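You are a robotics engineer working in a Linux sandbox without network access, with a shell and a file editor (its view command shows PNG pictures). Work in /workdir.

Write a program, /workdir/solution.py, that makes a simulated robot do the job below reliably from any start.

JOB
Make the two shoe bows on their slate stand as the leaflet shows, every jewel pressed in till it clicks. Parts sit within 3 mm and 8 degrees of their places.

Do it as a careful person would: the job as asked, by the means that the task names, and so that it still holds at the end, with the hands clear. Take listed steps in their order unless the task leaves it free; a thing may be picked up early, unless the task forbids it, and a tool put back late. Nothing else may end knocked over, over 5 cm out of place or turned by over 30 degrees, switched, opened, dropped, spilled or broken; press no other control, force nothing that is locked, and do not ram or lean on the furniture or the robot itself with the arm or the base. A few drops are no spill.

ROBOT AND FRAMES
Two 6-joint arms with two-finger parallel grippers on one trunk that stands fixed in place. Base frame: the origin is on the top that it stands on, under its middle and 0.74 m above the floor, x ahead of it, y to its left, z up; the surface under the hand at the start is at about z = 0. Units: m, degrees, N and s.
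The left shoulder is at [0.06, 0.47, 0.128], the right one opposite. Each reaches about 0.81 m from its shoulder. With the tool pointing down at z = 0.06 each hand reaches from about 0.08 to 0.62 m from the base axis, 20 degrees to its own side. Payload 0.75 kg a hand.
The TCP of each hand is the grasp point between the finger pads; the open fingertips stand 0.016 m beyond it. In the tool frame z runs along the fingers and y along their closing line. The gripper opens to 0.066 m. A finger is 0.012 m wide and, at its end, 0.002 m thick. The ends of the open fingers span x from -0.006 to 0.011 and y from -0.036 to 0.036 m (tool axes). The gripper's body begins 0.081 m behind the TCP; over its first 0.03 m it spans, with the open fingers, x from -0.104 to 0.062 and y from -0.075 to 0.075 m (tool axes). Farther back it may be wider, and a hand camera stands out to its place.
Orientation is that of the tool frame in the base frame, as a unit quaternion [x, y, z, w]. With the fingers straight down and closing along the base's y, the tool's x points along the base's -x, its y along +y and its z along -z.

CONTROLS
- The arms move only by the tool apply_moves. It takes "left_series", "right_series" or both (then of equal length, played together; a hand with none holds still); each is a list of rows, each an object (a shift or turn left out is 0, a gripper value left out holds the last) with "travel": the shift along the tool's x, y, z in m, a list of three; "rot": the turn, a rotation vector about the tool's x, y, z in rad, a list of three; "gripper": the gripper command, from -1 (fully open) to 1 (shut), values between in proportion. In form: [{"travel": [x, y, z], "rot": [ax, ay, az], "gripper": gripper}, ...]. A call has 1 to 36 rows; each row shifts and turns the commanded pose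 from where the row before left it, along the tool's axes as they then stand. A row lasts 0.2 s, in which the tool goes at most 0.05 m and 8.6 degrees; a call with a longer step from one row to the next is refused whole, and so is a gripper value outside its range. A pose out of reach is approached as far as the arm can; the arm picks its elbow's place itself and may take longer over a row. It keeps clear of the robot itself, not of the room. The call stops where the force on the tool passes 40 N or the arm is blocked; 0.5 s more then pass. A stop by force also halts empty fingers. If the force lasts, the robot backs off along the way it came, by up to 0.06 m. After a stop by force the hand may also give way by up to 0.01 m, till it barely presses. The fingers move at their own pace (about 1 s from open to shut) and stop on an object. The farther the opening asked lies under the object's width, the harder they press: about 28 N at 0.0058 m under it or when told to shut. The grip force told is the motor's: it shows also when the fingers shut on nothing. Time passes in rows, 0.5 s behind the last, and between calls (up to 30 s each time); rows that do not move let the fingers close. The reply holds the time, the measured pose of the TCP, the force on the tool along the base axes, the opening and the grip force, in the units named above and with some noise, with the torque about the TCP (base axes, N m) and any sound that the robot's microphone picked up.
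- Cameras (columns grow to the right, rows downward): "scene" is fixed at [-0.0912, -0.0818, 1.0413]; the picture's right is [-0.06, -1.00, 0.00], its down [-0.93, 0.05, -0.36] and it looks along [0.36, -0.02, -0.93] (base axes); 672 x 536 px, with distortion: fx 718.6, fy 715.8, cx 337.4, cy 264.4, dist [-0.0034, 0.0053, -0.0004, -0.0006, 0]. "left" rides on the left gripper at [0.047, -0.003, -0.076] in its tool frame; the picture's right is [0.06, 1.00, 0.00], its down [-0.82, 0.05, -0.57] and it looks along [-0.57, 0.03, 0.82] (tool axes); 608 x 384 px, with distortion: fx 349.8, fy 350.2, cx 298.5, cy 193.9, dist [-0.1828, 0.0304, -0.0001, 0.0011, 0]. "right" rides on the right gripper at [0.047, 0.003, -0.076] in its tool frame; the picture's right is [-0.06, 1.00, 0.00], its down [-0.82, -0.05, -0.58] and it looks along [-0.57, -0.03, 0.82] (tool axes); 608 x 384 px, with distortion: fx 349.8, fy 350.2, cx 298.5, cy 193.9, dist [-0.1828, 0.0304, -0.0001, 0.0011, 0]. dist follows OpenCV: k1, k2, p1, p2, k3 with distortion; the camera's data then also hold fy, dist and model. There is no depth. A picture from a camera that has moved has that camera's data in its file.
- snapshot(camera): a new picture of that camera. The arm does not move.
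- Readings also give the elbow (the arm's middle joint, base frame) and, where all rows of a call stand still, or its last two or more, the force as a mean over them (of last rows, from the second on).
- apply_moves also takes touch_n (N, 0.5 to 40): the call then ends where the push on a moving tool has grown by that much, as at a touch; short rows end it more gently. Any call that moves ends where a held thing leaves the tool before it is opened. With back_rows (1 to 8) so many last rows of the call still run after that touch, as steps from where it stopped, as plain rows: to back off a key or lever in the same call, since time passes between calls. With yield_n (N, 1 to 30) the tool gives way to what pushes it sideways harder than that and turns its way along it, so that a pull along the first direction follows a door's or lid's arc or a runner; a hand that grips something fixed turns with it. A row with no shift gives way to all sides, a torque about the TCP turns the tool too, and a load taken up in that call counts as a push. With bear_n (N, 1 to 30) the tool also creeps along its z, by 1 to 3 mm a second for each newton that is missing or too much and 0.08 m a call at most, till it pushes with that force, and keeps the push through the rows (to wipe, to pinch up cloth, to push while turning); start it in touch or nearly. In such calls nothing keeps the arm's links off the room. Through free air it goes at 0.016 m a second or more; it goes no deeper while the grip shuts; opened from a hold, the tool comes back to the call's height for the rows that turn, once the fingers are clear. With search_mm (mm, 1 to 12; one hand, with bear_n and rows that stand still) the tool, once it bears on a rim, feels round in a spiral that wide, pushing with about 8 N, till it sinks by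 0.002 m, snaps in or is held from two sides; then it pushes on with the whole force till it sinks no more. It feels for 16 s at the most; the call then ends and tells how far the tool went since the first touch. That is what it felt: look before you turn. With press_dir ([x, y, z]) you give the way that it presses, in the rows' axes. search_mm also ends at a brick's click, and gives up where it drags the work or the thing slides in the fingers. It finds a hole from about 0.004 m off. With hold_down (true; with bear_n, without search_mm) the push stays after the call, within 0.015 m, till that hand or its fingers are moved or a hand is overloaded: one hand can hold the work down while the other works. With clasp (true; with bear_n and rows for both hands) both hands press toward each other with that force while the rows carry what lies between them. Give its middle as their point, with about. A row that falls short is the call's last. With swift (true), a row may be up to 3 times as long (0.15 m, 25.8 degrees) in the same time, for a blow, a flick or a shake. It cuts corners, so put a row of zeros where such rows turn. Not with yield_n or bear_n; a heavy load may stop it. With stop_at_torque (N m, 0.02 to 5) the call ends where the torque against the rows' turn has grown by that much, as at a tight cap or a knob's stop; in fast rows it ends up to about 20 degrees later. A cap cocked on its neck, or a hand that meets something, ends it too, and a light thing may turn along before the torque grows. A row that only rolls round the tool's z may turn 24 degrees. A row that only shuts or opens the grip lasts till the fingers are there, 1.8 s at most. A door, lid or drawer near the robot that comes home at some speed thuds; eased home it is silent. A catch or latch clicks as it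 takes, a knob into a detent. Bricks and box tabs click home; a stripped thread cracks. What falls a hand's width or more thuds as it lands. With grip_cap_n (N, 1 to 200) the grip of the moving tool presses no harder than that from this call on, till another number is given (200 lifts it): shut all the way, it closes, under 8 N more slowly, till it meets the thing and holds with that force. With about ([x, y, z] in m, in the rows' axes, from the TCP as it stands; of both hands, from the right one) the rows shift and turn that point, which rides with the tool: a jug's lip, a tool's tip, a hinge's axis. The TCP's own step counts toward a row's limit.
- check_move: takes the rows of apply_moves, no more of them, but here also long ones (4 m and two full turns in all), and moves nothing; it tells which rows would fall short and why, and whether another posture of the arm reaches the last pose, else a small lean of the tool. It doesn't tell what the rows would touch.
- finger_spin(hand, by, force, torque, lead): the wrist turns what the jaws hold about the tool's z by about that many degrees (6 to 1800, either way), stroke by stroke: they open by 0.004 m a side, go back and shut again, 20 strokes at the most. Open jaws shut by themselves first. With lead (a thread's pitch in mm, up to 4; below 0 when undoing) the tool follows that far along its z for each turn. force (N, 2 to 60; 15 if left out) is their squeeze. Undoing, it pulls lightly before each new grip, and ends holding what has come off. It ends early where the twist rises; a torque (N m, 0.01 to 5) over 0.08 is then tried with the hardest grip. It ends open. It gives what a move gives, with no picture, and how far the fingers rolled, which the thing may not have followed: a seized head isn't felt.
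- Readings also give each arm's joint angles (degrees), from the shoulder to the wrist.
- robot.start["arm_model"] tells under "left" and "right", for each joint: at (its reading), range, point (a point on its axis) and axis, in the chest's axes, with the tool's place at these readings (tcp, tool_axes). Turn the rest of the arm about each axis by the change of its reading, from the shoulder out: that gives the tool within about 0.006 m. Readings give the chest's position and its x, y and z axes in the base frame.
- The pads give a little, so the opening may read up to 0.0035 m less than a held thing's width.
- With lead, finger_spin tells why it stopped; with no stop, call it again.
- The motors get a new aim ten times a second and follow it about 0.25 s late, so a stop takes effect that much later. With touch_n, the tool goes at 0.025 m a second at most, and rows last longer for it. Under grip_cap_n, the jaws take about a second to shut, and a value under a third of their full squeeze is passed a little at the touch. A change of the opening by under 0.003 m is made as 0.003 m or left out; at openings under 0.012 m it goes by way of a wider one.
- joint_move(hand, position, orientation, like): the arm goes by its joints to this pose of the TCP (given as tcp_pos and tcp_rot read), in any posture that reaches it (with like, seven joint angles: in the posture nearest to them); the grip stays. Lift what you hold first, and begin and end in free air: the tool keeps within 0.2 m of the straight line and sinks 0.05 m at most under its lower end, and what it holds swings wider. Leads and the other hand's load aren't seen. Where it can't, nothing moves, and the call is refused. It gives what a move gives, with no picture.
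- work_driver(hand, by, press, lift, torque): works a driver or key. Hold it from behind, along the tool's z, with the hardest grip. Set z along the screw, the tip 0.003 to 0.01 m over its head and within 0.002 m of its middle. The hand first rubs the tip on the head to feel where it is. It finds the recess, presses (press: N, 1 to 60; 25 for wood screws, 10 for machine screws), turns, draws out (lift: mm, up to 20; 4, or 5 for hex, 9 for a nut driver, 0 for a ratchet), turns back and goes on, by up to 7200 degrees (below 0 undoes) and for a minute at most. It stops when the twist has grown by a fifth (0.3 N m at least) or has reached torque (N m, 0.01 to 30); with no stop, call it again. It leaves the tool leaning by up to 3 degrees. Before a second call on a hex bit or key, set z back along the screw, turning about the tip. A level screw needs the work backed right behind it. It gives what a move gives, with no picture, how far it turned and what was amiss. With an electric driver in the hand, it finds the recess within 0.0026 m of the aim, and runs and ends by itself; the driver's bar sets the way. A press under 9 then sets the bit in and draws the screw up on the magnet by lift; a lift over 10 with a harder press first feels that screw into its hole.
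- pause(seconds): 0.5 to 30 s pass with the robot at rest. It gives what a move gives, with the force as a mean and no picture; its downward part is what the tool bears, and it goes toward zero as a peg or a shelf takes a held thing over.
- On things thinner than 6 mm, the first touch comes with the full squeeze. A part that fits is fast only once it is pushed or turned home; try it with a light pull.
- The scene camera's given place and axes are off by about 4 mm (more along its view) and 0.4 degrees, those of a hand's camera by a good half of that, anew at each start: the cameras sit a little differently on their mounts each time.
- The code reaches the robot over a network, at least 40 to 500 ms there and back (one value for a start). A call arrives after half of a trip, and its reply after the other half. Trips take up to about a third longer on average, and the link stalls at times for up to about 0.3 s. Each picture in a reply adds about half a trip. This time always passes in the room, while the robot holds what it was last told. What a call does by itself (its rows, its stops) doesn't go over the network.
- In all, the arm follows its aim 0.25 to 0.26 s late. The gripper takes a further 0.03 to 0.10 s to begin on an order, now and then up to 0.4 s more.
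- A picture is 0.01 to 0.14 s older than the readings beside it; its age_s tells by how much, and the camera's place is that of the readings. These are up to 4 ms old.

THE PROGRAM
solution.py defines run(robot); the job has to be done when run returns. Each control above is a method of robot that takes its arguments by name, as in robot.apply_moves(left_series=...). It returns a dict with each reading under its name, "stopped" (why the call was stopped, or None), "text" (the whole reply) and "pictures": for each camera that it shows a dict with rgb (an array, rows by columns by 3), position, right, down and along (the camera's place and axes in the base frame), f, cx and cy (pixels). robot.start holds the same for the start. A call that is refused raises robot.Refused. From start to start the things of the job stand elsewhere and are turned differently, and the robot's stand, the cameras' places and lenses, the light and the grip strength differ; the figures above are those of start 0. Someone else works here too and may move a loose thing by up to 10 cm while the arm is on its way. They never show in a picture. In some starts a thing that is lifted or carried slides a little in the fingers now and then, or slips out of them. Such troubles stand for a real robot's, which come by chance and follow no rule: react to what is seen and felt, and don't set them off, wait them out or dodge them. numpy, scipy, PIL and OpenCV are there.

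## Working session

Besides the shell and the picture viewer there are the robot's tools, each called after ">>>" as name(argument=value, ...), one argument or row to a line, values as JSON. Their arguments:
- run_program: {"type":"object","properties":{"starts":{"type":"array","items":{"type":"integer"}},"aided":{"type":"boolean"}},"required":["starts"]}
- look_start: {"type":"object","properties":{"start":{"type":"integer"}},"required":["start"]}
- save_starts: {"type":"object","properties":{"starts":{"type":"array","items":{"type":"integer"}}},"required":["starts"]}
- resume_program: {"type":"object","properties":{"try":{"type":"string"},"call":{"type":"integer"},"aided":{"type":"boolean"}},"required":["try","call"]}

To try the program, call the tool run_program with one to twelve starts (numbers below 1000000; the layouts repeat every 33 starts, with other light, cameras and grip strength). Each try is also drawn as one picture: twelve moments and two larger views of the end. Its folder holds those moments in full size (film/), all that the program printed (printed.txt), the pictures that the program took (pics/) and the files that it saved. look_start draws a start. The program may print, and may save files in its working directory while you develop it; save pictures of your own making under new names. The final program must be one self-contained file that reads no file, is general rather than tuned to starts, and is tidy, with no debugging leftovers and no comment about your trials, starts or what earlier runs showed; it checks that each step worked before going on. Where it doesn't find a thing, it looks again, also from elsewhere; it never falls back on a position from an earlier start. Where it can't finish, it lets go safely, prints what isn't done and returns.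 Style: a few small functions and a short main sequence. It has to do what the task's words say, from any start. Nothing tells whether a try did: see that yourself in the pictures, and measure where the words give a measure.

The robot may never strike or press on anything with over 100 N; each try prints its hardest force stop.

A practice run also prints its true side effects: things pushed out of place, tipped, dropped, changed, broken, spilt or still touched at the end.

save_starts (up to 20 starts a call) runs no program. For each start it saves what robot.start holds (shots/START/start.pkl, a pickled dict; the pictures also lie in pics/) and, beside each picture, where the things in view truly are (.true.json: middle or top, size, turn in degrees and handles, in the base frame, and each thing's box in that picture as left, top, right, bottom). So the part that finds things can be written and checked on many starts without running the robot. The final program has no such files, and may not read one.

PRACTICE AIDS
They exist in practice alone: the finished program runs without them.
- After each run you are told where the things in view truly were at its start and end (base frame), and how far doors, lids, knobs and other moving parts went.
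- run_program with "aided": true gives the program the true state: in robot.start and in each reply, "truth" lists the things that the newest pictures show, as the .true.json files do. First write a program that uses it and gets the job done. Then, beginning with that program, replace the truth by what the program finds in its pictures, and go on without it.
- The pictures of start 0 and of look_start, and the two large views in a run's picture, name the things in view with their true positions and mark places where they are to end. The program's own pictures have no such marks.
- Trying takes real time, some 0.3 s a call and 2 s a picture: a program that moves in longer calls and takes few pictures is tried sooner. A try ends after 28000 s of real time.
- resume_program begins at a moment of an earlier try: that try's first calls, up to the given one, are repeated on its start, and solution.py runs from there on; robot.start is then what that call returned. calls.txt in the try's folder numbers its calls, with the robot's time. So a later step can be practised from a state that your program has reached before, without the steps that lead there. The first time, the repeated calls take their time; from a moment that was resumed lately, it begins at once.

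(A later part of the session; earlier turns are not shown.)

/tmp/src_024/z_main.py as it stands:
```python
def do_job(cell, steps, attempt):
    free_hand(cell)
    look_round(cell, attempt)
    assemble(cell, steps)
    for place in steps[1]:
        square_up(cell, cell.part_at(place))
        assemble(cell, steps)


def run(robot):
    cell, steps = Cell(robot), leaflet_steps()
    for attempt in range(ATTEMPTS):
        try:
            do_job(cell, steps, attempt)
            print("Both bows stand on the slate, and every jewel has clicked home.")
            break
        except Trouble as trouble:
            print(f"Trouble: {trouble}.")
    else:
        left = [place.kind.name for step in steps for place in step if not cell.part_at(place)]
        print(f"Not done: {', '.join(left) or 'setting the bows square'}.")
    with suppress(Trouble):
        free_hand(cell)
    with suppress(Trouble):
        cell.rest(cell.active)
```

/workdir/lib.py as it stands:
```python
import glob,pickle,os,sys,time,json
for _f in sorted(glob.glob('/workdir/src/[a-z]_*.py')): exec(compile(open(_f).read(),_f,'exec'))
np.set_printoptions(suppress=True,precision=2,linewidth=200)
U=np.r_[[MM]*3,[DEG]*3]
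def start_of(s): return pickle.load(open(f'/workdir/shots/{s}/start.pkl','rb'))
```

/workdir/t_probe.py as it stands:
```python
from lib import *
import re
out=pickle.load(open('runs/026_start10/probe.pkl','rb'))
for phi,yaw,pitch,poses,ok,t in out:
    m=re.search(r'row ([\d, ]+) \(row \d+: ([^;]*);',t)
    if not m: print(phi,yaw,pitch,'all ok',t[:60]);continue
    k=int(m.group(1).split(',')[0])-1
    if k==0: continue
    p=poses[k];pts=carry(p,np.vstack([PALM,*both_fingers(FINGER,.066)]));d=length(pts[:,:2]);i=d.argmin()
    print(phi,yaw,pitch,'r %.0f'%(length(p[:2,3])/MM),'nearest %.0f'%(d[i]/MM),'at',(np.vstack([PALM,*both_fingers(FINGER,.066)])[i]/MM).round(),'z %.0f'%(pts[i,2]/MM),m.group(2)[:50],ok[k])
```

```bash
cd /workdir && cat src/j_cell.py src/k_plan.py
```

```text
# ------------------------------------------------- the two arms at their table

TOUR = [((0.13, 0.08), 0.17, 0, -10), ((0.13, 0.30), 0.2, 0, -10), ((-0.07, 0.3), 0.2, 0, -20),
        ((-0.13, 0.12), 0.2, 0, -30), ((-0.04, 0.14), 0.11, 0, -20), ((0.02, 0.08), 0.12, 60, -10),
        ((0.02, 0.08), 0.11, -90, 10), ((0.21, 0.06), 0.12, -45, 20), ((0.21, 0.19), 0.12, 0, 10)]
FRINGE = [((-0.21, 0.23), 0.16, -45, -20), ((0.02, 0.41), 0.17, 0, 0), ((0.25, 0.37), 0.17, 0, 0),
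          ((-0.11, 0.0), 0.14, -60, 0)]
CLOSE_UPS = [(0, 20), (-60, 30), (40, 30)]


class Cell:
    """The two arms and what they know of the table."""

    def __init__(self, robot):
        self.arms = [Arm(robot, "right"), Arm(robot, "left")]
        self.slate, self.parts, self.active = np.eye(4), [], self.arms[1]

    def ground(self, without=None):
        return Ground(self.arms, self.slate, [part for part in self.parts if part is not without])

    def missing(self, sort=object):
        """The kinds of which not all parts are known."""
        known = [part.kind for part in self.parts]
        return [kind for kind in KINDS if isinstance(kind, sort) and known.count(kind) < kind.count]

    def part_at(self, place):
        return next((part for part in self.parts if place and part.place is place), None)

    def goal(self, place):
        """The pose of a part that sits in a place."""
        pose = level(self.slate @ shift(*place.spot) @ turn(Z, -90))
        if bow := self.part_at(place.carrier):
            pose[:3, 3] = carry(bow.pose, place.offset + bow.post * (place.kind is KNOT))
        return pose

    def nearer_arm(self, spot):
        return self.arms[int(spot[1] > self.arms[0].foot[1, 3])]

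    def rest(self, arm):
        self.travel(arm, arm.foot @ hand(0.25, 0.4 * arm.sign, 0.2), self.ground())

    def use(self, arm):
        """Send the other arm out of the way."""
        if self.active is not arm:
            self.rest(self.active)
        self.active = arm

    def way(self, arm, goal, ground):
        """Two poses, over the hand and over the goal, between which the way is low but clear."""
        def lack(pose):
            room = ground.room(pose, arm.width if arm.load else Arm.OPEN, 5)
            if arm.load:
                room = min(room, ground.above(carry(pose @ arm.held, arm.load.kind.cloud), 5))
            return np.clip(0.02 - room, 0, 0.05)

        ways = []
        for height in np.arange(0.03, 0.21, 0.01):
            ends = [raised(pose, max(0, height - pose[2, 3])) for pose in (arm.here, goal)]
            reads = [arm.link.nearest(arm.link.pose(arm.angles_for(end))) for end in ends]
            lacks = [lack(arm.tips(read)) for read in reads[:1] + arm.line(*reads, 0.01)]
            if not any(lacks):
                return ends
            ways.append((sum(lacks) + height / 10, ends))
        return min(ways, key=first)[1]

    def travel(self, arm, goal, ground):
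        arm.move(*self.way(arm, goal, ground), goal, width=Arm.OPEN)

    def look(self, arm, target, distance, yaw, pitch):
        """A view of a target from the pose nearest to the one asked that the arm can take."""
        ground = self.ground()
        choices = sorted(product(range(-180, 180, 15), range(-30, 51, 10), (1, 0.75, 1.3)),
                         key=lambda c: abs(c[0]) / 2 + abs(c[1] - pitch) + 50 * abs(c[2] - 1))
        for swing, lean, scale in choices:
            pose = arm.vantage(target, distance * scale, yaw + swing, lean)
            if arm.strain(pose) < math.inf and ground.room(pose, Arm.OPEN, 5) > 0.015:
                self.use(arm)
                self.travel(arm, pose, ground)
                return [arm.picture()]
        return []

    def tour(self, arm, stops, swing=0):
        """Views of the arm's half of the table, one by one."""
        for (x, y), distance, yaw, pitch in stops:
            target = x, y * arm.sign, 0.02
            yield from self.look(arm, target, distance, (yaw + swing) * arm.sign, pitch)

    def orient(self, arm, swing):
        """Take a first view of the stage, and learn from it roughly where the arm stands."""
        stops = [((0, aside), 0.2, 0, -10) for aside in (0.02, 0.12, -0.08)]
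        for view in self.tour(arm, stops, swing):
            score, slate = seek_slate(view)
            if score < 0.4:
                continue
            if not any(each.sightings for each in self.arms):
                centre = shift(*-slate[:3, 3])
                slate = centre @ slate
                for each in self.arms:
                    each.foot = centre @ each.foot
            if arm.learn(view, slate):
                return view
        raise Trouble("the slate is not to be seen")

    def teach(self, arm, swing):
        """Teach an arm where its fingertips truly are, and give the views taken for it."""
        views = [self.orient(arm, swing)]
        for view in self.tour(arm, TOUR, swing):
            views.append(view)
            arm.learn(view)
        arm.taught = arm.review(views)
        if not arm.taught:
            arm.forget()
            raise Trouble(f"the {arm.side} hand's pictures of the stage do not agree")
        return map(arm.place, views)

    def survey(self, swing):
        """Views of the whole table and, after trouble, of its fringe and of that spot."""
        if not all(arm.taught for arm in self.arms):
            return [view for arm in self.arms for view in self.teach(arm, swing)]
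        views = self.close_ups(self.active.here[:3, 3] * (1, 1, 0), 0.15)
        for arm in sorted(self.arms, key=lambda arm: arm is not self.active):
            views += self.tour(arm, FRINGE + TOUR, swing)
        return views

    def bare(self, view, spot, margin=2 * MM):
        """A view without the known parts that might hide what lies at a spot."""
        return without(view, [part for part in self.parts if part.middle[2] > spot[2] - 4 * MM
                              and length(part.middle - spot) > 9 * MM], margin)

    def close_ups(self, spot, distance=0.05):
        """Three views of a spot from different sides."""
        arm = self.nearer_arm(spot)
        return [view for yaw, pitch in CLOSE_UPS
                for view in self.look(arm, spot, distance, yaw * arm.sign, pitch)]

    def find_slate(self, views):
        """Find the slate anew, since it is loose too, and take what stands on it along."""
        old = level(self.slate, 0)
        guesses = [old] + [pose for _, pose in sorted(map(seek_slate, views), key=first)[-3:]]
        fit = best_fit(Fit(slate_outline, nearest_views(views, guess[:3, 3], 8), guess,
                           trust((8, 8, 0.2), (0.1, 0.1, 3)), (12, 8, 5, 3)) for guess in guesses)
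        self.slate = level(fit.pose, 0) if fit.share > 0.4 else old
        for part in self.parts:
            part.pose = self.slate @ inverse(old) @ part.pose

    def jewel_near(self, kinds, views, spot, tipped):
        """The jewel of these kinds that best explains the views of a spot, and its score."""
        views = [self.bare(view, spot) for view in nearest_views(views, spot, 3)]
        return find_jewel(kinds, views, spot, self.ground(), tipped)

    def take_stock(self, views):
        """Find all parts that are not in their places yet."""
        self.parts = [part for part in self.parts if part.place]
        stage = self.ground()
        plan = Plan(views, stage, 10 * MM)
        self.find_plates(plan)
        suspects = self.find_upright(views, plan)
        if self.missing():
            plan = Plan(views, stage, 2 * MM)
            spots = strange_spots(plan, self.parts) + odd_spots(plan, self.parts)
            self.find_tipped(views, suspects + [spot + 5 * MM * Z for spot in spots])

    def find_plates(self, plan):
        for kind in self.missing(Plate):
            while kind in self.missing():
                if not (part := find_plate(kind, plan, self.parts, self.ground())):
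                    break
                self.parts.append(part)

    def find_upright(self, views, plan):
        """Find the jewels that stand crown up, and give the other spots that have their colours."""
        suspects = []
        for kind in self.missing(Jewel):
            for spot in plan.peaks(plan.blend(kind.tone, self.parts), 0.25)[:kind.count + 2]:
                if kind in self.missing() and self.vacant(spot):
                    score, part = self.jewel_near([kind], views, spot, False)
                    if score > 0.8 and spot[2] < 0.025:
                        self.parts.append(part)
                    else:
                        suspects.append(spot)
        return suspects

    def vacant(self, spot):
        """Whether neither a known part nor a bare peg, which shines like a jewel, is at a spot."""
        pegs = carry(self.slate, np.mean(PEGS, axis=1))
        parts = [part for part in self.parts if isinstance(part.kind, Jewel) or not part.place]
        return (length(pegs - spot).min() > 10 * MM
                and all(part.gap(spot) > 5 * MM for part in parts))

    def likely_jewels(self, views, spots):
        """What may be missing jewels near the spots: plain cases at once, then the best others."""
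        doubtful = []
        for spot in spots:
            if self.missing(Jewel) and self.vacant(spot):
                score, part = self.jewel_near(self.missing(Jewel), views, spot, True)
                if score > 1:
                    yield part
                elif score > 0.55:
                    doubtful.append((score, part))
        yield from (part for _, part in sorted(doubtful, key=first, reverse=True)[:4])

    def find_tipped(self, views, spots):
        """Find jewels whichever way up they lie, and make sure of each from close by."""
        for seen in self.likely_jewels(views, spots):
            if self.missing(Jewel) and self.vacant(seen.middle):
                close_ups = self.close_ups(seen.middle)
                score, part = self.jewel_near(self.missing(Jewel), close_ups, seen.middle, True)
                if score > 0.75 and self.vacant(part.middle):
                    self.parts.append(part)
# ------------------------------------------------------- choosing how to grip

Move = namedtuple("Move", "arm start end grip width opening final")
Style = namedtuple("Style", "makeshift lean roll spare margin clearance")
EASY = Style(makeshift=False, lean=55, roll=20, spare=15 * MM, margin=1, clearance=2 * MM)
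STYLES = [EASY, EASY._replace(makeshift=True), Style(True, 60, 30, 7 * MM, 0, MM),
          Style(True, 60, 37, 7 * MM, 0, -8 * MM)]
PITCHES = np.array([hand(0, 0, 0, 0, pitch) for pitch in range(0, 360, 5)])
DEPTHS = np.array([5, 3.5, 2, 0.5, -1, -2]) * MM
REGRIP = 7  # the cost of setting a part down and taking it anew


def grip_pose(kind, grip, pitch, depth):
    return kind.grips[grip].frame @ PITCHES[pitch] @ shift(z=DEPTHS[depth])


class Stance:
    """A pose of a part, and the cost of holding it there by each arm, grip, pitch and depth."""

    def __init__(self, arms, kind, pose, ground, style):
        self.pose, self.onward = pose, 0
        self.cost = np.full((len(arms), len(kind.grips), len(PITCHES), len(DEPTHS)), np.inf)
        self.spin = np.zeros_like(self.cost)
        for choice in self.choices(kind, style):
            self.rate(arms, kind, ground, style, *choice)
        self.leave, self.slack = self.cost, np.zeros(self.cost.shape, int)

    def rate(self, arms, kind, ground, style, spin, grip, pitch, lean):
        """Enter the cost of a grip, from the greatest depth on that leaves the hand room."""
        turned = self.pose @ turn(Z, spin)
        strains = np.array([arm.strain(turned @ grip_pose(kind, grip, pitch, 0)) for arm in arms])
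        if strains.min() == math.inf:
            return
        widths = np.minimum(kind.grips[grip].width + np.array([0, style.spare]), Arm.OPEN)
        for depth in range(len(DEPTHS)):
            tips = turned @ grip_pose(kind, grip, pitch, depth)
            if all(ground.room(tips, width, style.margin) > style.clearance for width in widths):
                crowded = ground.room(tips, widths[1], 3) < 0
                cost = (strains[:, None] + (2 * lean / style.lean) ** 2 + (tips[2, 1] / 0.15) ** 2
                        + 2 * crowded + (DEPTHS[0] - DEPTHS[depth:]) / (3 * MM))
                entry = np.s_[:, grip, pitch, depth:]
                self.spin[entry][cost < self.cost[entry]] = spin
                self.cost[entry] = np.minimum(cost, self.cost[entry])
                return

    def choices(self, kind, style):
        """The grips that come from above, with the fingers closing about level."""
        for index, grip in enumerate(kind.grips):
            for spin in grip.turns if style.makeshift or not grip.makeshift else []:
                up = (self.pose @ turn(Z, spin) @ grip.frame)[2, :3]
                if abs(up[1]) < math.sin((style.roll - 12 * (len(grip.turns) > 2)) * DEG):
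                    leans = np.degrees(np.arccos(np.clip(-PITCHES[:, :3, 2] @ up, -1, 1)))
                    for pitch in np.flatnonzero(leans <= style.lean):
                        yield spin, index, pitch, leans[pitch]

    def allow(self, degrees):
        """Let the part be set down this far off the pose, to drop into it by itself."""
        steps = np.arange(-(degrees // 5), degrees // 5 + 1)
        costs = np.array([np.roll(self.cost, -step, axis=2) + (step / 2) ** 2 for step in steps])
        self.leave, self.slack = costs.min(0), steps[costs.argmin(0)]


def clear_spots(arms, kind, ground):
    """Level, empty spots for setting a part down, those between the two arms first."""
    radius = length(kind.cloud[:, :2]).max() + 8 * MM if isinstance(kind, Plate) else 32 * MM
    disc = np.vstack([flat(circle(ring, 60)) for ring in np.linspace(0, radius / MM, 12)])
    trunk, spots = arms[0].foot[:3, 3], []
    for x, y in product((0.14, 0.11, -0.16, -0.125), sorted(np.arange(-0.3, 0.31, 0.02), key=abs)):
        spot = np.array([x, trunk[1] + y, 0])
        heights = ground.heights(spot + disc, 1)
        if (np.ptp(heights) < MM and length(spot - trunk) > 0.17
                and all(length(spot[:2] - other[:2]) > 0.1 for other in spots)):
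            spots.append(spot + Z * heights.max())
    return sorted(spots, key=lambda spot: abs(spot[1] - trunk[1]))[:5]


def resting_poses(kind, lean, spots):
    """Poses in which a part rests on these spots, upright or leaning over so far."""
    spins = (0, 90) if lean == 90 and kind is KNOT else (0,)
    period = 360 if lean == 90 else 360 // len(kind.turns)
    for spot, yaw, spin in product(spots, range(0, period, 30), spins):
        attitude = turn(Z, yaw) @ turn(Y, lean) @ turn(Z, spin)
        middle = carry(attitude, kind.middle)
        yield shift(*spot - (middle[0], middle[1], lowest(kind, attitude))) @ attitude


def cheapest_end(arms, kind, start, final, ground, style):
    """Where best to take a part first: to its place, or to a spot where it gets a new grip."""
    def total(end):
        return (start.cost + end.leave).min() + end.onward

    jewel = isinstance(kind, Jewel)
    ends, spots = [final], clear_spots(arms, kind, ground)
    best = [] if jewel and tilt(start.pose) > 1 else [final]
    layers = [(0, 20), (90, 10), (180, 10)] if jewel else [(0, 0), (0, 0)]
    for layer, (lean, slack) in enumerate(layers, 1):
        if best and total(best[0]) < REGRIP * layer + 3:
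            break
        onward = np.min([end.leave + end.onward for end in ends], axis=0)
        for pose in resting_poses(kind, lean, spots):
            end = Stance(arms, kind, pose, ground, EASY._replace(makeshift=style.makeshift))
            end.onward = REGRIP + (end.cost + onward).min()
            end.allow(slack)
            ends.append(end)
            best = [min(best + [end], key=total)]
    return best[0] if best and total(best[0]) < math.inf else None


def move_between(arms, kind, start, end, style, final):
    """The cheapest move from one stance of a part to another."""
    entry = np.unravel_index((start.cost + end.leave).argmin(), start.cost.shape)
    arm, grip, pitch, depth = entry
    release = arm, grip, (pitch + end.slack[entry]) % len(PITCHES), depth
    hold, width = grip_pose(kind, grip, pitch, depth), kind.grips[grip].width
    tips = end.pose @ turn(Z, end.spin[release]) @ grip_pose(kind, *release[1:])
    return Move(arms[arm], start.spin[entry], tips @ inverse(hold), hold, width,
                min(width + style.spare, Arm.OPEN), final)


def next_move(cell, part, goal):
    """The first move on a part's way to a goal, with the roomiest grip that leads there."""
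    kind, arms, ground = part.kind, cell.arms, cell.ground(without=part)
    final = Stance(arms, kind, goal, ground,
                   EASY._replace(lean=22 if isinstance(kind, Jewel) else 26, clearance=2.3 * MM))
    for style in STYLES:
        start = Stance(arms, kind, part.pose, ground, style)
        end = start.cost.min() < math.inf and cheapest_end(arms, kind, start, final, ground, style)
        if end:
            return move_between(arms, kind, start, end, style, end is final)
    raise Trouble(f"no way is seen to bring the {kind.name} to its place")
```

```bash
cd /workdir && cat src/l_work.py src/m_job.py src/z_main.py
```

```text
# ----------------------------------------------------- measuring at close range

CROWN_SHIFT = 0.7 * MM  # by which a crown shows farther from the camera than it is
FAINT, PLAIN = 0.1, 0.6  # scores of a jewel's match in one view


def follow_plate(part, view, prior, pivot=None):
    """Bring a plate's pose up to date with a view, and say whether it shows there."""
    fit = Fit(part.kind.outline, [view], part.pose, prior, (18, 10, 5, 3), pivot)
    shown = fit.share > 0.45 and fit.matched > 15
    part.pose = fit.pose if shown else part.pose
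    return shown


def follow_jewel(part, view):
    """Score how well a jewel shows in a view, and bring its pose up to date if it shows plainly."""
    kind = part.kind
    coarse, fine = ([Glimpse(view, part.middle, kind, blur * MM)] for blur in (0.7, 0.3))
    pose = best_shift(kind, coarse, part.pose, lattice(5 * MM, MM), -1)[1]
    score, pose = polish(kind, fine, pose, [] if kind.round else [Z], False, -1)
    part.pose = pose if score > PLAIN else part.pose
    return score


def still_there(part, view):
    """Measure a loose part anew. A jewel's mirror side may show only faintly on the paper."""
    if isinstance(part.kind, Jewel):
        return follow_jewel(part, view) > FAINT
    return follow_plate(part, view, trust((3, 3, 1), (1.5, 1.5, 3)), part.middle)


def follow_crown(part, view):
    """Measure by its crown where between the fingers an upright jewel sits."""
    slides = np.array(list(product(np.arange(-4.5, 4.6, 0.15), np.arange(-1, 1.1, 0.2), [0])))
    axes = level(view.tips)
    glimpse, shifts = Glimpse(view, part.middle, part.kind, 0.3 * MM), slides @ axes[:3, :3].T * MM
    scores = glimpse.score(part.kind, part.pose, shifts - CROWN_SHIFT * axes[:3, 0],
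                           9.9 * MM if part.kind.round else -1) / max(0.5, glimpse.shown)
    scores -= slides ** 2 @ (0.015, 0.3, 0)
    part.pose = shift(*shifts[scores.argmax()]) @ part.pose
    return scores.max() > 0.5


def follow_load(arm, view):
    """Measure how the part sits in the fingers."""
    part = arm.load
    if isinstance(part.kind, Plate):
        part.pose = view.tips @ arm.held
        prior = trust((3, 0.7, 1.5), (1, 5, 2), view.tips)
        shown = follow_plate(part, view, prior, view.tips[:3, 3])
    else:
        part.pose = view.tips @ shift(y=-arm.held[1, 3]) @ arm.held
        shown = follow_crown(part, view)
    if not shown:
        raise Trouble(f"the {part.kind.name} does not show in the fingers")
    arm.held = inverse(view.tips) @ part.pose


def follow_slate(cell, view, spot):
    """Measure the slate near a spot on it."""
    view = without(view, cell.parts)
    fit = Fit(slate_outline, [view], level(cell.slate, 0), trust((1.5, 1.5, 0.8), (0.3, 0.3, 0.7)),
              (10, 5, 3), carry(cell.slate, spot))
    cell.slate = fit.pose if fit.share > 0.45 else cell.slate
    return fit.share > 0.45 or fit.sought < 15


def jewels_on(cell, bow):
    return [part for part in cell.parts if part.place and cell.part_at(part.place.carrier) is bow]


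def follow_bow(cell, bow, view, spot):
    """Measure a bow on its post, most exactly at a spot on it, and take its jewels along."""
    view = without(view, [part for part in cell.parts if isinstance(part.kind, Jewel)])
    bow.pose = level(bow.pose, BOW_FOOT * MM)
    shown = follow_plate(bow, view, trust((2, 2, 0.8), (0.5, 0.5, 4)))
    pixel, bow.pose = view.project(carry(bow.pose, spot)), level(bow.pose, BOW_FOOT * MM)
    bow.pose[:3, 3] += view.cast(pixel, BOW_FOOT * MM + spot[2]) - carry(bow.pose, spot)
    for part in jewels_on(cell, bow):
        part.pose = cell.goal(part.place)
    return shown


def follow_post(cell, bow, view):
    """Measure where in a bow's hole the post stands, and say whether it shows there."""
    points, tangents = along(flat(oblong(4, 6), POST_TOP - 1 - BOW_FOOT), MM)
    shown = follow_bow(cell, bow, view, points.mean(0))
    fit = Fit(lambda *_: [(bow.kind.tone, points, tangents, np.cross(Z, tangents))], [view],
              bow.pose, trust((1.5, 1.5, 0.01), (0.01, 0.01, 3)), (8, 5, 3))
    bow.post = carry(inverse(bow.pose), fit.pose[:3, 3])
    return shown and fit.share > 0.5


def follow_place(cell, place, view):
    """Measure the bow or the slate on which a place lies."""
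    bow = cell.part_at(place.carrier)
    if not (follow_bow(cell, bow, view, place.offset + Z * place.entry) if bow
            else follow_slate(cell, view, place.spot)):
        raise Trouble(f"the place of the {place.kind.name} does not show where it was")


# ---------------------------------------------------------- picking and placing

SAG = 1.2 * MM  # by which the hand sinks while the fingers shut
PROBES = [(0, 0), (0, 0), (1.2, 0), (-1.2, 0), (0, 1.2), (0, -1.2)]


def approach(cell, arm, tips, width=None):
    """Carry the hand over to a pose and come down on it."""
    way = cell.way(arm, raised(tips, 32 * MM), cell.ground(without=arm.load))
    arm.swoop(tips, map(arm.angles_for, way), width)


def hover(cell, spot):
    """Bring a hand over a spot on the slate, open across the bows, and give its arm."""
    poses = [hand(*spot, heading(cell.slate[:, 0]) + yaw, pitch)
             for yaw in (90, -90) for pitch in (0, 10, -10, 20, -20)]
    arm, tips = min(product(cell.arms, poses),
                    key=lambda way: way[0].strain(way[1]) + (5 * way[1][2, 0]) ** 2)
    cell.use(arm)
    approach(cell, arm, raised(tips, 30 * MM), Arm.OPEN)
    return arm


def lower(arm, tips, height, within):
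    """Line up this far over a pose and sink onto it."""
    arm.settle(raised(tips, height), within)
    arm.descend(arm.here[2, 3] - tips[2, 3])


def let_go(arm, opening):
    arm.grip(opening)
    arm.load = None
    arm.lift(35 * MM)


def sight_part(cell, arm, part, grip):
    """Bring the open hand over a loose part, and measure it from there."""
    tips = part.pose @ grip
    height = np.clip(0.012 - cell.ground().room(tips, Arm.OPEN, 3), 0.025, 0.05)
    approach(cell, arm, raised(tips, height), Arm.OPEN)
    if not still_there(part, cell.bare(arm.picture(), part.middle, MM)):
        raise Trouble(f"the {part.kind.name} is no longer where it was seen")


def pick(cell, part, move):
    """Take a part, check the grip by its width, and lift it."""
    arm, part.pose = move.arm, part.pose @ turn(Z, move.start)
    cell.use(arm)
    sight_part(cell, arm, part, move.grip)
    arm.grip(move.opening)
    tips = raised(part.pose @ move.grip, SAG)
    clear = np.clip(-cell.ground(without=part).room(tips, move.opening, 3), 14 * MM, 35 * MM)
    lower(arm, tips, clear, MM)
    arm.grip(0)
    if not -3.5 * MM < arm.width - move.width < (4.5 if isinstance(part.kind, Plate) else 1.5) * MM:
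        let_go(arm, move.opening)
        raise Trouble(f"the fingers did not close squarely on the {part.kind.name}")
    slip = difference(inverse(part.pose @ move.grip) @ arm.here, np.eye(4)) * (1, 0, 1, 0, 1, 0)
    arm.load, arm.held = part, inverse(move.grip @ nudge(np.eye(4), slip))
    arm.lift(clear + 8 * MM)


def set_down(cell, arm, pose, opening):
    """Rest the load at a pose, or let it drop into the nearest way of lying, and look at it."""
    part, ground = arm.load, cell.ground(without=arm.load)
    part.pose = raised(pose, -ground.above(carry(pose, part.kind.cloud), 0))
    tips = part.pose @ inverse(arm.held)
    approach(cell, arm, raised(tips, 8 * MM))
    lower(arm, tips, 8 * MM, 2 * MM)
    let_go(arm, opening)
    if isinstance(part.kind, Jewel):
        spot = part.middle
        views = [cell.bare(view, spot) for view in cell.close_ups(spot)]
        score, found = find_jewel([part.kind], views, spot, ground, True)
        if score < 0.7:
            raise Trouble(f"the {part.kind.name} did not stay where it was set down")
        part.pose = found.pose


def look_at_work(cell, arm, place):
    """Measure the load and its place in one picture."""
    view = arm.picture()
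    follow_load(arm, view)
    follow_place(cell, place, view)
    return view


def align(cell, arm, place, stand, within):
    """Hold the load at a pose in its place's frame, by what the camera shows of both."""
    for _ in range(3):
        arm.settle(cell.goal(place) @ stand @ inverse(arm.held), within)
        look_at_work(cell, arm, place)
        miss = difference(arm.load.pose, cell.goal(place) @ stand)
        if length(miss[:2]) < 1.4 * within and length(miss[3:]) < 2 * DEG:
            return


def entered(cell, arm, place):
    """How far the load's foot is below the top of its post or ring."""
    return cell.goal(place)[2, 3] + place.entry - (arm.here @ arm.held)[2, 3]


def thread(cell, arm, place):
    """Lower a tail or bow over its post, and say whether it has gone on."""
    arm.descend(5 * MM - entered(cell, arm, place))
    look_at_work(cell, arm, place)
    if entered(cell, arm, place) < 2.2 * MM:
        return False
    arm.descend(place.entry - entered(cell, arm, place))
    return True


def rest_on_top(cell, arm, place):
    """Learn from a jewel's resting on its post or ring how high it sits in the fingers."""
    eye, crown = (arm.here @ arm.mount)[:3, 3], carry(arm.here @ arm.held, 13 * MM * Z)
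    slide = (eye - crown) / (eye - crown)[2] * entered(cell, arm, place)
    arm.held = inverse(arm.here) @ shift(*slide) @ arm.here @ arm.held


def feel_height(cell, arm, place, stand):
    """Touch the top of the post or ring with the jewel, a little to one side."""
    tips = cell.goal(place) @ stand @ inverse(arm.held)
    arm.settle(shift(*level(tips)[:3, 1] * 4.5 * MM) @ tips, 1.2 * MM)
    arm.touch(-entered(cell, arm, place) - MM)
    rest_on_top(cell, arm, place)
    look_at_work(cell, arm, place)


def snap_in(cell, arm, place):
    """Lower a jewel into its place and press on it, and say whether it has gone in."""
    arm.touch(MM - entered(cell, arm, place))
    if entered(cell, arm, place) < 1.1 * MM and not arm.snaps:
        if entered(cell, arm, place) < 0:
            rest_on_top(cell, arm, place)
        look_at_work(cell, arm, place)
        if length(difference(arm.load.pose, cell.goal(place))[:2]) > MM:
            return False
    if not arm.snaps:
        arm.press(24, place.entry - entered(cell, arm, place) + 2 * MM)
    return arm.snaps or entered(cell, arm, place) > 1.5 * MM


def press_from_above(arm, part):
    """Press a jewel home with the tips of the shut fingers."""
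    tips = arm.here
    tips[:3, 3] = carry(part.pose, 16 * MM * Z)
    arm.grip(0)
    arm.settle(raised(tips, 5 * MM + 6 * MM * abs(tips[2, 0])), 0.8 * MM)
    arm.touch(3 * MM)
    arm.press(32, 4 * MM)
    let_go(arm, 0)


def insert(cell, arm, place, stand):
    """Try the load at its place, and then a little to each side, till it goes in."""
    plate = isinstance(place.kind, Plate)
    for x, y in PROBES:
        if not plate:
            feel_height(cell, arm, place, stand)
        align(cell, arm, place, shift(x * MM, y * MM) @ stand, 0.6 * MM)
        if (thread if plate else snap_in)(cell, arm, place):
            return
        arm.lift(8 * MM)
    raise Trouble(f"the {place.kind.name} does not go in")


def seat(cell, arm, place, move):
    """Put the load in its place, pressed in if it is a jewel, and check that it sits there."""
    part, spin = arm.load, heading((inverse(cell.goal(place)) @ move.end)[:, 0])
    stand = shift(z=place.entry + 4 * MM) @ turn(Z, spin)
    approach(cell, arm, cell.goal(place) @ raised(stand, 12 * MM) @ inverse(arm.held))
    align(cell, arm, place, raised(stand, 12 * MM), 3 * MM)
    arm.snaps = 0
    try:
        insert(cell, arm, place, stand)
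    except Trouble:
        if not (arm.snaps or arm.load and entered(cell, arm, place) > 2.2 * MM):
            raise
    part.pose = cell.goal(place)
    if arm.snaps:
        part.place, place.clicked = place, True
    let_go(arm, move.opening)
    arm.grip(Arm.OPEN)
    if not (part.place or confirm(cell, arm, part, place)):
        raise Trouble(f"the {part.kind.name} does not sit in its place")


def plate_sits(cell, arm, part, place):
    """Whether a tail or bow lies level in its place, with the post through a bow's hole."""
    view, part.pose = arm.picture(), cell.goal(place)
    shown = follow_plate(part, view, trust(2, (3, 3, 4)))
    miss = difference(part.pose, cell.goal(place))
    return (shown and length(miss[:3]) < 4 * MM and length(miss[3:5]) < 4 * DEG
            and (part.kind is TAIL or follow_post(cell, part, view)))


def jewel_sits(cell, arm, part, place):
    """Whether a jewel stands in its place and clicks home under a push, unless it has before."""
    view, arm.snaps = arm.picture(), 0
    follow_place(cell, place, view)
    part.pose = cell.goal(place)
    if follow_jewel(part, view) < PLAIN or length((part.pose - cell.goal(place))[:2, 3]) > 2.2 * MM:
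        return False
    part.pose[:2, 3] = (part.pose + cell.goal(place))[:2, 3] / 2
    press_from_above(arm, part)
    place.clicked |= arm.snaps > 0
    return place.clicked


def confirm(cell, arm, part, place):
    """Count a part under the open hand as placed, if it proves to sit in its place."""
    if (plate_sits if isinstance(part.kind, Plate) else jewel_sits)(cell, arm, part, place):
        part.place = place
    return part.place is place


def bring(cell, part, place):
    """Take a part to its place, setting it down on the way as often as a new grip is needed."""
    if part.lies_at(cell.goal(place)) and confirm(cell, hover(cell, part.middle), part, place):
        return
    for _ in range(6):
        move = next_move(cell, part, cell.goal(place))
        pick(cell, part, move)
        place.clicked = False
        if move.final:
            return seat(cell, move.arm, place, move)
        set_down(cell, move.arm, move.end, move.opening)
    raise Trouble(f"the {part.kind.name} does not come to lie as it should")
# -------------------------------------------------------------------- the job

ATTEMPTS = 14


def lacking(cell, places):
    return ", ".join(place.kind.name for place in places if not cell.part_at(place))


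def next_pair(cell, step):
    """The part and place to deal with next in a step, pairing them from right to left."""
    pairs = []
    for kind in KINDS:
        loose = sorted((part for part in cell.parts if part.kind is kind and not part.place),
                       key=lambda part: part.middle[1])
        places = [place for place in step if place.kind is kind and not cell.part_at(place)]
        for part, place in product(loose, places):
            if part.lies_at(cell.goal(place)):
                return part, place
        pairs += zip(loose, places)
    if not pairs:
        raise Trouble(f"not to be seen: {lacking(cell, step)}")
    return min(pairs, key=lambda pair: (pair[0].middle[2] < SLATE_TOP * MM, tilt(pair[0].pose) > 25,
                                        -cell.active.sign * pair[0].middle[1]))


def open_step(cell, steps):
    """The first step that is not done. Jewels near which a pop was heard count as loose."""
    for arm in cell.arms:
        for spot, part in product(arm.pops, cell.parts):
            if isinstance(part.kind, Jewel) and part.gap(spot) < 30 * MM:
                part.place = None
        arm.pops.clear()
    return next((step for step in steps if not all(map(cell.part_at, step))), None)


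def assemble(cell, steps):
    """Fill all open places, step by step."""
    for _ in range(30):
        step = open_step(cell, steps)
        if not step:
            return
        bring(cell, *next_pair(cell, step))
    raise Trouble("the jewels keep coming loose")


def put_away(cell, arm):
    """Set the load down on a clear spot."""
    arm.lift(30 * MM)
    part = arm.load
    spots = clear_spots(cell.arms, part.kind, cell.ground(without=part))
    for spot, yaw in product(spots, (0, 45, -45, 90, -90)):
        pose = turn(Z, yaw) @ arm.here @ arm.held
        pose = shift(*spot - carry(pose, part.kind.middle)) @ pose
        if arm.strain(pose @ inverse(arm.held)) < 6:
            return set_down(cell, arm, pose, Arm.OPEN)


def free_hand(cell):
    """Empty the working hand, and lift it clear."""
    arm = cell.active
    if arm.load and arm.width > 8 * MM:
        with suppress(Trouble):
            put_away(cell, arm)
    if arm.load or arm.here[2, 3] < 0.1:
        let_go(arm, min(arm.width + 10 * MM, Arm.OPEN))


def look_round(cell, attempt):
    """Look the whole table over, from other angles each time, and find every part."""
    views = cell.survey((0, 20, -20)[attempt % 3])
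    cell.find_slate(views)
    for bow in cell.parts:
        if bow.place and bow.kind in (RED, BLUE):
            for view in nearest_views(views, bow.middle, 2):
                follow_bow(cell, bow, view, bow.kind.middle)
    cell.take_stock(views)


def count_jewels(cell, bow, view):
    """Check that every jewel of a bow still shows in its place."""
    for part in jewels_on(cell, bow):
        if follow_jewel(copy(part), view) < FAINT:
            part.place = None
            raise Trouble(f"a {part.kind.name} has gone from the {bow.kind.name}")


def inspect(cell, bow):
    """Look a finished bow over, and give the degrees by which it stands askew on its post."""
    for view in cell.look(cell.nearer_arm(bow.middle), bow.middle, 0.09, 0, -10):
        if (follow_slate(cell, view, bow.place.spot)
                and follow_bow(cell, bow, view, bow.kind.middle)):
            count_jewels(cell, bow, view)
            return heading((inverse(cell.goal(bow.place)) @ bow.pose)[:, 0])
    raise Trouble(f"the {bow.kind.name} does not show on its post")


def straighten(cell, bow, angle):
    """Turn a bow back by an angle, by shutting the fingers round an outer jewel from one side."""
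    place = max((part.place for part in jewels_on(cell, bow)), key=lambda place: abs(place.spot[1]))
    arm = hover(cell, cell.goal(place)[:3, 3])
    follow_place(cell, place, arm.picture())
    tips, square = arm.here, bow.pose @ turn(Z, -angle - math.copysign(0.6, angle))
    tips[:3, 3] = carry(square, place.offset + 8 * MM * Z)
    arm.grip(40 * MM)
    lower(arm, tips, 14 * MM, 0.6 * MM)
    arm.grip(0)
    let_go(arm, 34 * MM)


def square_up(cell, bow):
    """Look at a finished bow, and straighten it if it stands askew."""
    for _ in range(3):
        angle = inspect(cell, bow)
        if abs(angle) < 1.6:
            return
        straighten(cell, bow, angle)
def do_job(cell, steps, attempt):
    """Do all that is still to be done, beginning with a fresh look at the table."""
    free_hand(cell)
    look_round(cell, attempt)
    assemble(cell, steps)
    for place in steps[1]:
        square_up(cell, cell.part_at(place))
        assemble(cell, steps)


def run(robot):
    cell, steps = Cell(robot), leaflet_steps()
    for attempt in range(ATTEMPTS):
        try:
            do_job(cell, steps, attempt)
            print("Both bows stand on the slate, and every jewel has clicked home.")
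            break
        except (Trouble, ValueError, cv2.error) as trouble:
            print(f"Trouble: {trouble}.")
    else:
        print(f"Not done: {lacking(cell, chain(*steps)) or 'setting the bows square'}.")
    with suppress(Trouble):
        free_hand(cell)
    with suppress(Trouble):
        cell.rest(cell.active)
```

```bash
cd /workdir && python3 t_probe.py | head -70; grep -l "fell short" runs/02[1-5]_*/printed.txt; cat lg.sh; cat ev.sh
```

```text
0 -150 -30 r 125 nearest 13 at [ -47.  -75. -130.] z 89 the arm would meet the robot's body True
0 -150 0 r 80 nearest 11 at [-60. -35. -97.] z 97 the arm would meet the robot's body True
0 -150 30 r 60 nearest 8 at [-107.  -28.  -97.] z 138 the arm would meet the robot's body True
0 -120 -30 r 120 nearest 29 at [   2.  -75. -130.] z 113 the arm would meet the robot's body True
0 -120 0 r 100 nearest 12 at [ -47.  -75. -130.] z 130 the arm would meet the robot's body True
0 -120 30 r 85 nearest 2 at [-107.  -75.  -97.] z 138 the arm would meet the robot's body True
0 -90 0 r 100 nearest 25 at [   2.  -75. -130.] z 130 the arm would meet the robot's body True
0 -90 30 r 100 nearest 25 at [ -71.  -75. -130.] z 148 the arm would meet the robot's body True
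0 -60 0 r 95 nearest 8 at [ 50. -75. -97.] z 97 the arm would meet the robot's body True
0 -60 30 r 120 nearest 29 at [ 13. -75. -97.] z 78 the arm would meet the robot's body True
0 -30 -30 r 50 nearest 27 at [ 68. -22. -85.] z 108 the arm would meet the robot's body True
0 -30 0 r 70 nearest 3 at [  62.  -38. -130.] z 130 the arm would meet the robot's body True
0 -30 30 r 115 nearest 4 at [ -14.  -55. -216.] z 194 the arm would meet the robot's body True
0 0 -30 all ok every row is in reach
0 0 0 r 75 nearest 7 at [ 68.   0. -85.] z 85 the arm would meet the robot's body True
0 0 30 r 125 nearest 14 at [  62.  -12. -130.] z 82 the arm would meet the robot's body True
0 30 -30 r 55 nearest 32 at [ 68.  22. -85.] z 108 the arm would meet the robot's body True
0 30 0 r 70 nearest 3 at [  62.   37. -130.] z 130 the arm would meet the robot's body True
0 30 30 r 115 nearest 4 at [ -14.   55. -216.] z 194 the arm would meet the robot's body True
0 60 -30 r 80 nearest 38 at [ 59.  66. -97.] z 114 the arm would meet the robot's body True
0 60 0 r 95 nearest 8 at [ 50.  75. -97.] z 97 the arm would meet the robot's body True
0 60 30 r 120 nearest 29 at [ 13.  75. -97.] z 78 the arm would meet the robot's body True
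0 90 -30 r 100 nearest 25 at [ 59.  75. -97.] z 114 the arm would meet the robot's body True
0 90 0 r 100 nearest 25 at [   2.   75. -130.] z 130 the arm would meet the robot's body False
30 -150 -30 r 195 nearest 39 at [-107.   12. -130.] z 59 the arm would meet the robot's body True
30 -150 0 r 120 nearest 16 at [-107.    9.  -97.] z 97 the arm would meet the robot's body True
30 -150 30 all ok every row is in reach
30 -120 -30 r 130 nearest 11 at [-79. -75. -97.] z 44 the arm would meet the robot's body True
30 -120 0 r 80 nearest 11 at [-60. -35. -97.] z 97 the arm would meet the robot's body True
30 -120 30 r 60 nearest 8 at [-107.  -28.  -97.] z 138 the arm would meet the robot's body True
30 -90 -30 r 120 nearest 29 at [   2.  -75. -130.] z 113 the arm would meet the robot's body True
30 -90 0 r 105 nearest 17 at [ -47.  -75. -130.] z 130 the arm would meet the robot's body True
30 -90 30 r 85 nearest 2 at [-107.  -75.  -97.] z 138 the arm would meet the robot's body False
30 -60 -30 r 100 nearest 25 at [ 59. -75. -97.] z 114 the arm would meet the robot's body True
30 -60 0 r 100 nearest 25 at [   2.  -75. -130.] z 130 the arm would meet the robot's body True
30 -30 -30 r 75 nearest 35 at [ 59. -66. -97.] z 114 the arm would meet the robot's body True
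30 -30 0 r 100 nearest 12 at [  50.  -75. -130.] z 130 the arm would meet the robot's body True
30 -30 30 r 125 nearest 33 at [ 13. -75. -97.] z 78 the arm would meet the robot's body True
30 0 -30 r 55 nearest 32 at [ 68. -22. -85.] z 108 the arm would meet the robot's body True
30 0 0 r 70 nearest 3 at [  62.  -38. -130.] z 130 the arm would meet the robot's body True
30 0 30 r 115 nearest 4 at [ -14.  -55. -216.] z 194 the arm would meet the robot's body True
30 30 -30 all ok every row is in reach
30 30 0 r 80 nearest 12 at [ 68.   0. -85.] z 85 the arm would meet the robot's body True
30 30 30 r 130 nearest 17 at [  62.   13. -130.] z 82 the arm would meet the robot's body True
30 60 -30 r 60 nearest 36 at [ 68.  22. -85.] z 108 the arm would meet the robot's body True
30 60 0 r 75 nearest 3 at [  62.   37. -130.] z 130 the arm would meet the robot's body True
30 60 30 r 120 nearest 7 at [ 59.  66. -97.] z 55 the arm would meet the robot's body True
30 90 0 r 100 nearest 12 at [  50.   75. -130.] z 130 the arm would meet the robot's body False
55 -150 -30 r 170 nearest 5 at [-107.   75. -130.] z 59 the arm would meet the robot's body True
55 -150 0 r 110 nearest 7 at [-107.   47.  -97.] z 97 the arm would meet the robot's body True
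55 -150 30 r 50 nearest 7 at [-107.   28.  -97.] z 138 the arm would meet the robot's body True
55 -120 -30 r 200 nearest 42 at [-107.  -13. -130.] z 59 the arm would meet the robot's body True
55 -120 0 r 125 nearest 18 at [-107.   -9.  -97.] z 97 the arm would meet the robot's body True
55 -120 30 all ok every row is in reach
55 -90 -30 r 135 nearest 6 at [ -47.  -75. -130.] z 89 the arm would meet the robot's body True
55 -90 0 r 90 nearest 19 at [ -55.  -55. -216.] z 216 the arm would meet the robot's body True
55 -60 -30 r 120 nearest 34 at [ -6. -75. -97.] z 81 the arm would meet the robot's body True
55 -60 0 r 105 nearest 20 at [-42. -75. -97.] z 97 the arm would meet the robot's body True
55 -60 30 r 90 nearest 7 at [-98. -75. -97.] z 133 the arm would meet the robot's body True
55 -30 -30 r 100 nearest 25 at [ 59. -75. -97.] z 114 the arm would meet the robot's body True
55 -30 0 r 105 nearest 30 at [ 13. -75. -97.] z 97 the arm would meet the robot's body True
55 -30 30 r 105 nearest 30 at [-42. -75. -97.] z 105 the arm would meet the robot's body True
55 0 -30 r 75 nearest 41 at [ 59. -66. -97.] z 114 the arm would meet the robot's body True
55 0 0 r 95 nearest 5 at [ 59. -75. -97.] z 97 the arm would meet the robot's body True
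55 0 30 r 130 nearest 32 at [ 31. -75. -97.] z 68 the arm would meet the robot's body True
55 30 -30 all ok every row is in reach
55 30 0 r 75 nearest 8 at [  62.  -38. -130.] z 130 the arm would meet the robot's body True
55 30 30 r 115 nearest 5 at [ 59. -47. -97.] z 55 the arm would meet the robot's body True
55 60 -30 all ok every row is in reach
55 60 0 r 85 nearest 18 at [ 68.  15. -85.] z 85 the arm would meet the robot's body True
runs/025_start106/printed.txt
#!/bin/bash
# lg.sh dir from to
awk -v a=$2 -v b=$3 '$1+0>=a && $1+0<=b && $1 ~ /^[0-9]+$/' $1/log.txt | sed 's/  */ /g' | grep -v ' pic ' | cut -c1-150
#!/bin/bash
grep -E "TROUBLE|CRASH|END|TOPPRESS|ANGLE|DROP|MISSED|HEARD|HOVER|confirm|stage|False|STOCK|DONE" $1/log.txt | grep -v "on purpose" | awk -v a=${2:-0} -v b=${3:-99999} '$1+0>=a && $1+0<=b' | sed 's/  */ /g; s/slate \[.*//; s/grip \[.*//' | cut -c1-130Exception ignored on flushing sys.stdout:
BrokenPipeError: [Errno 32] Broken pipe
```

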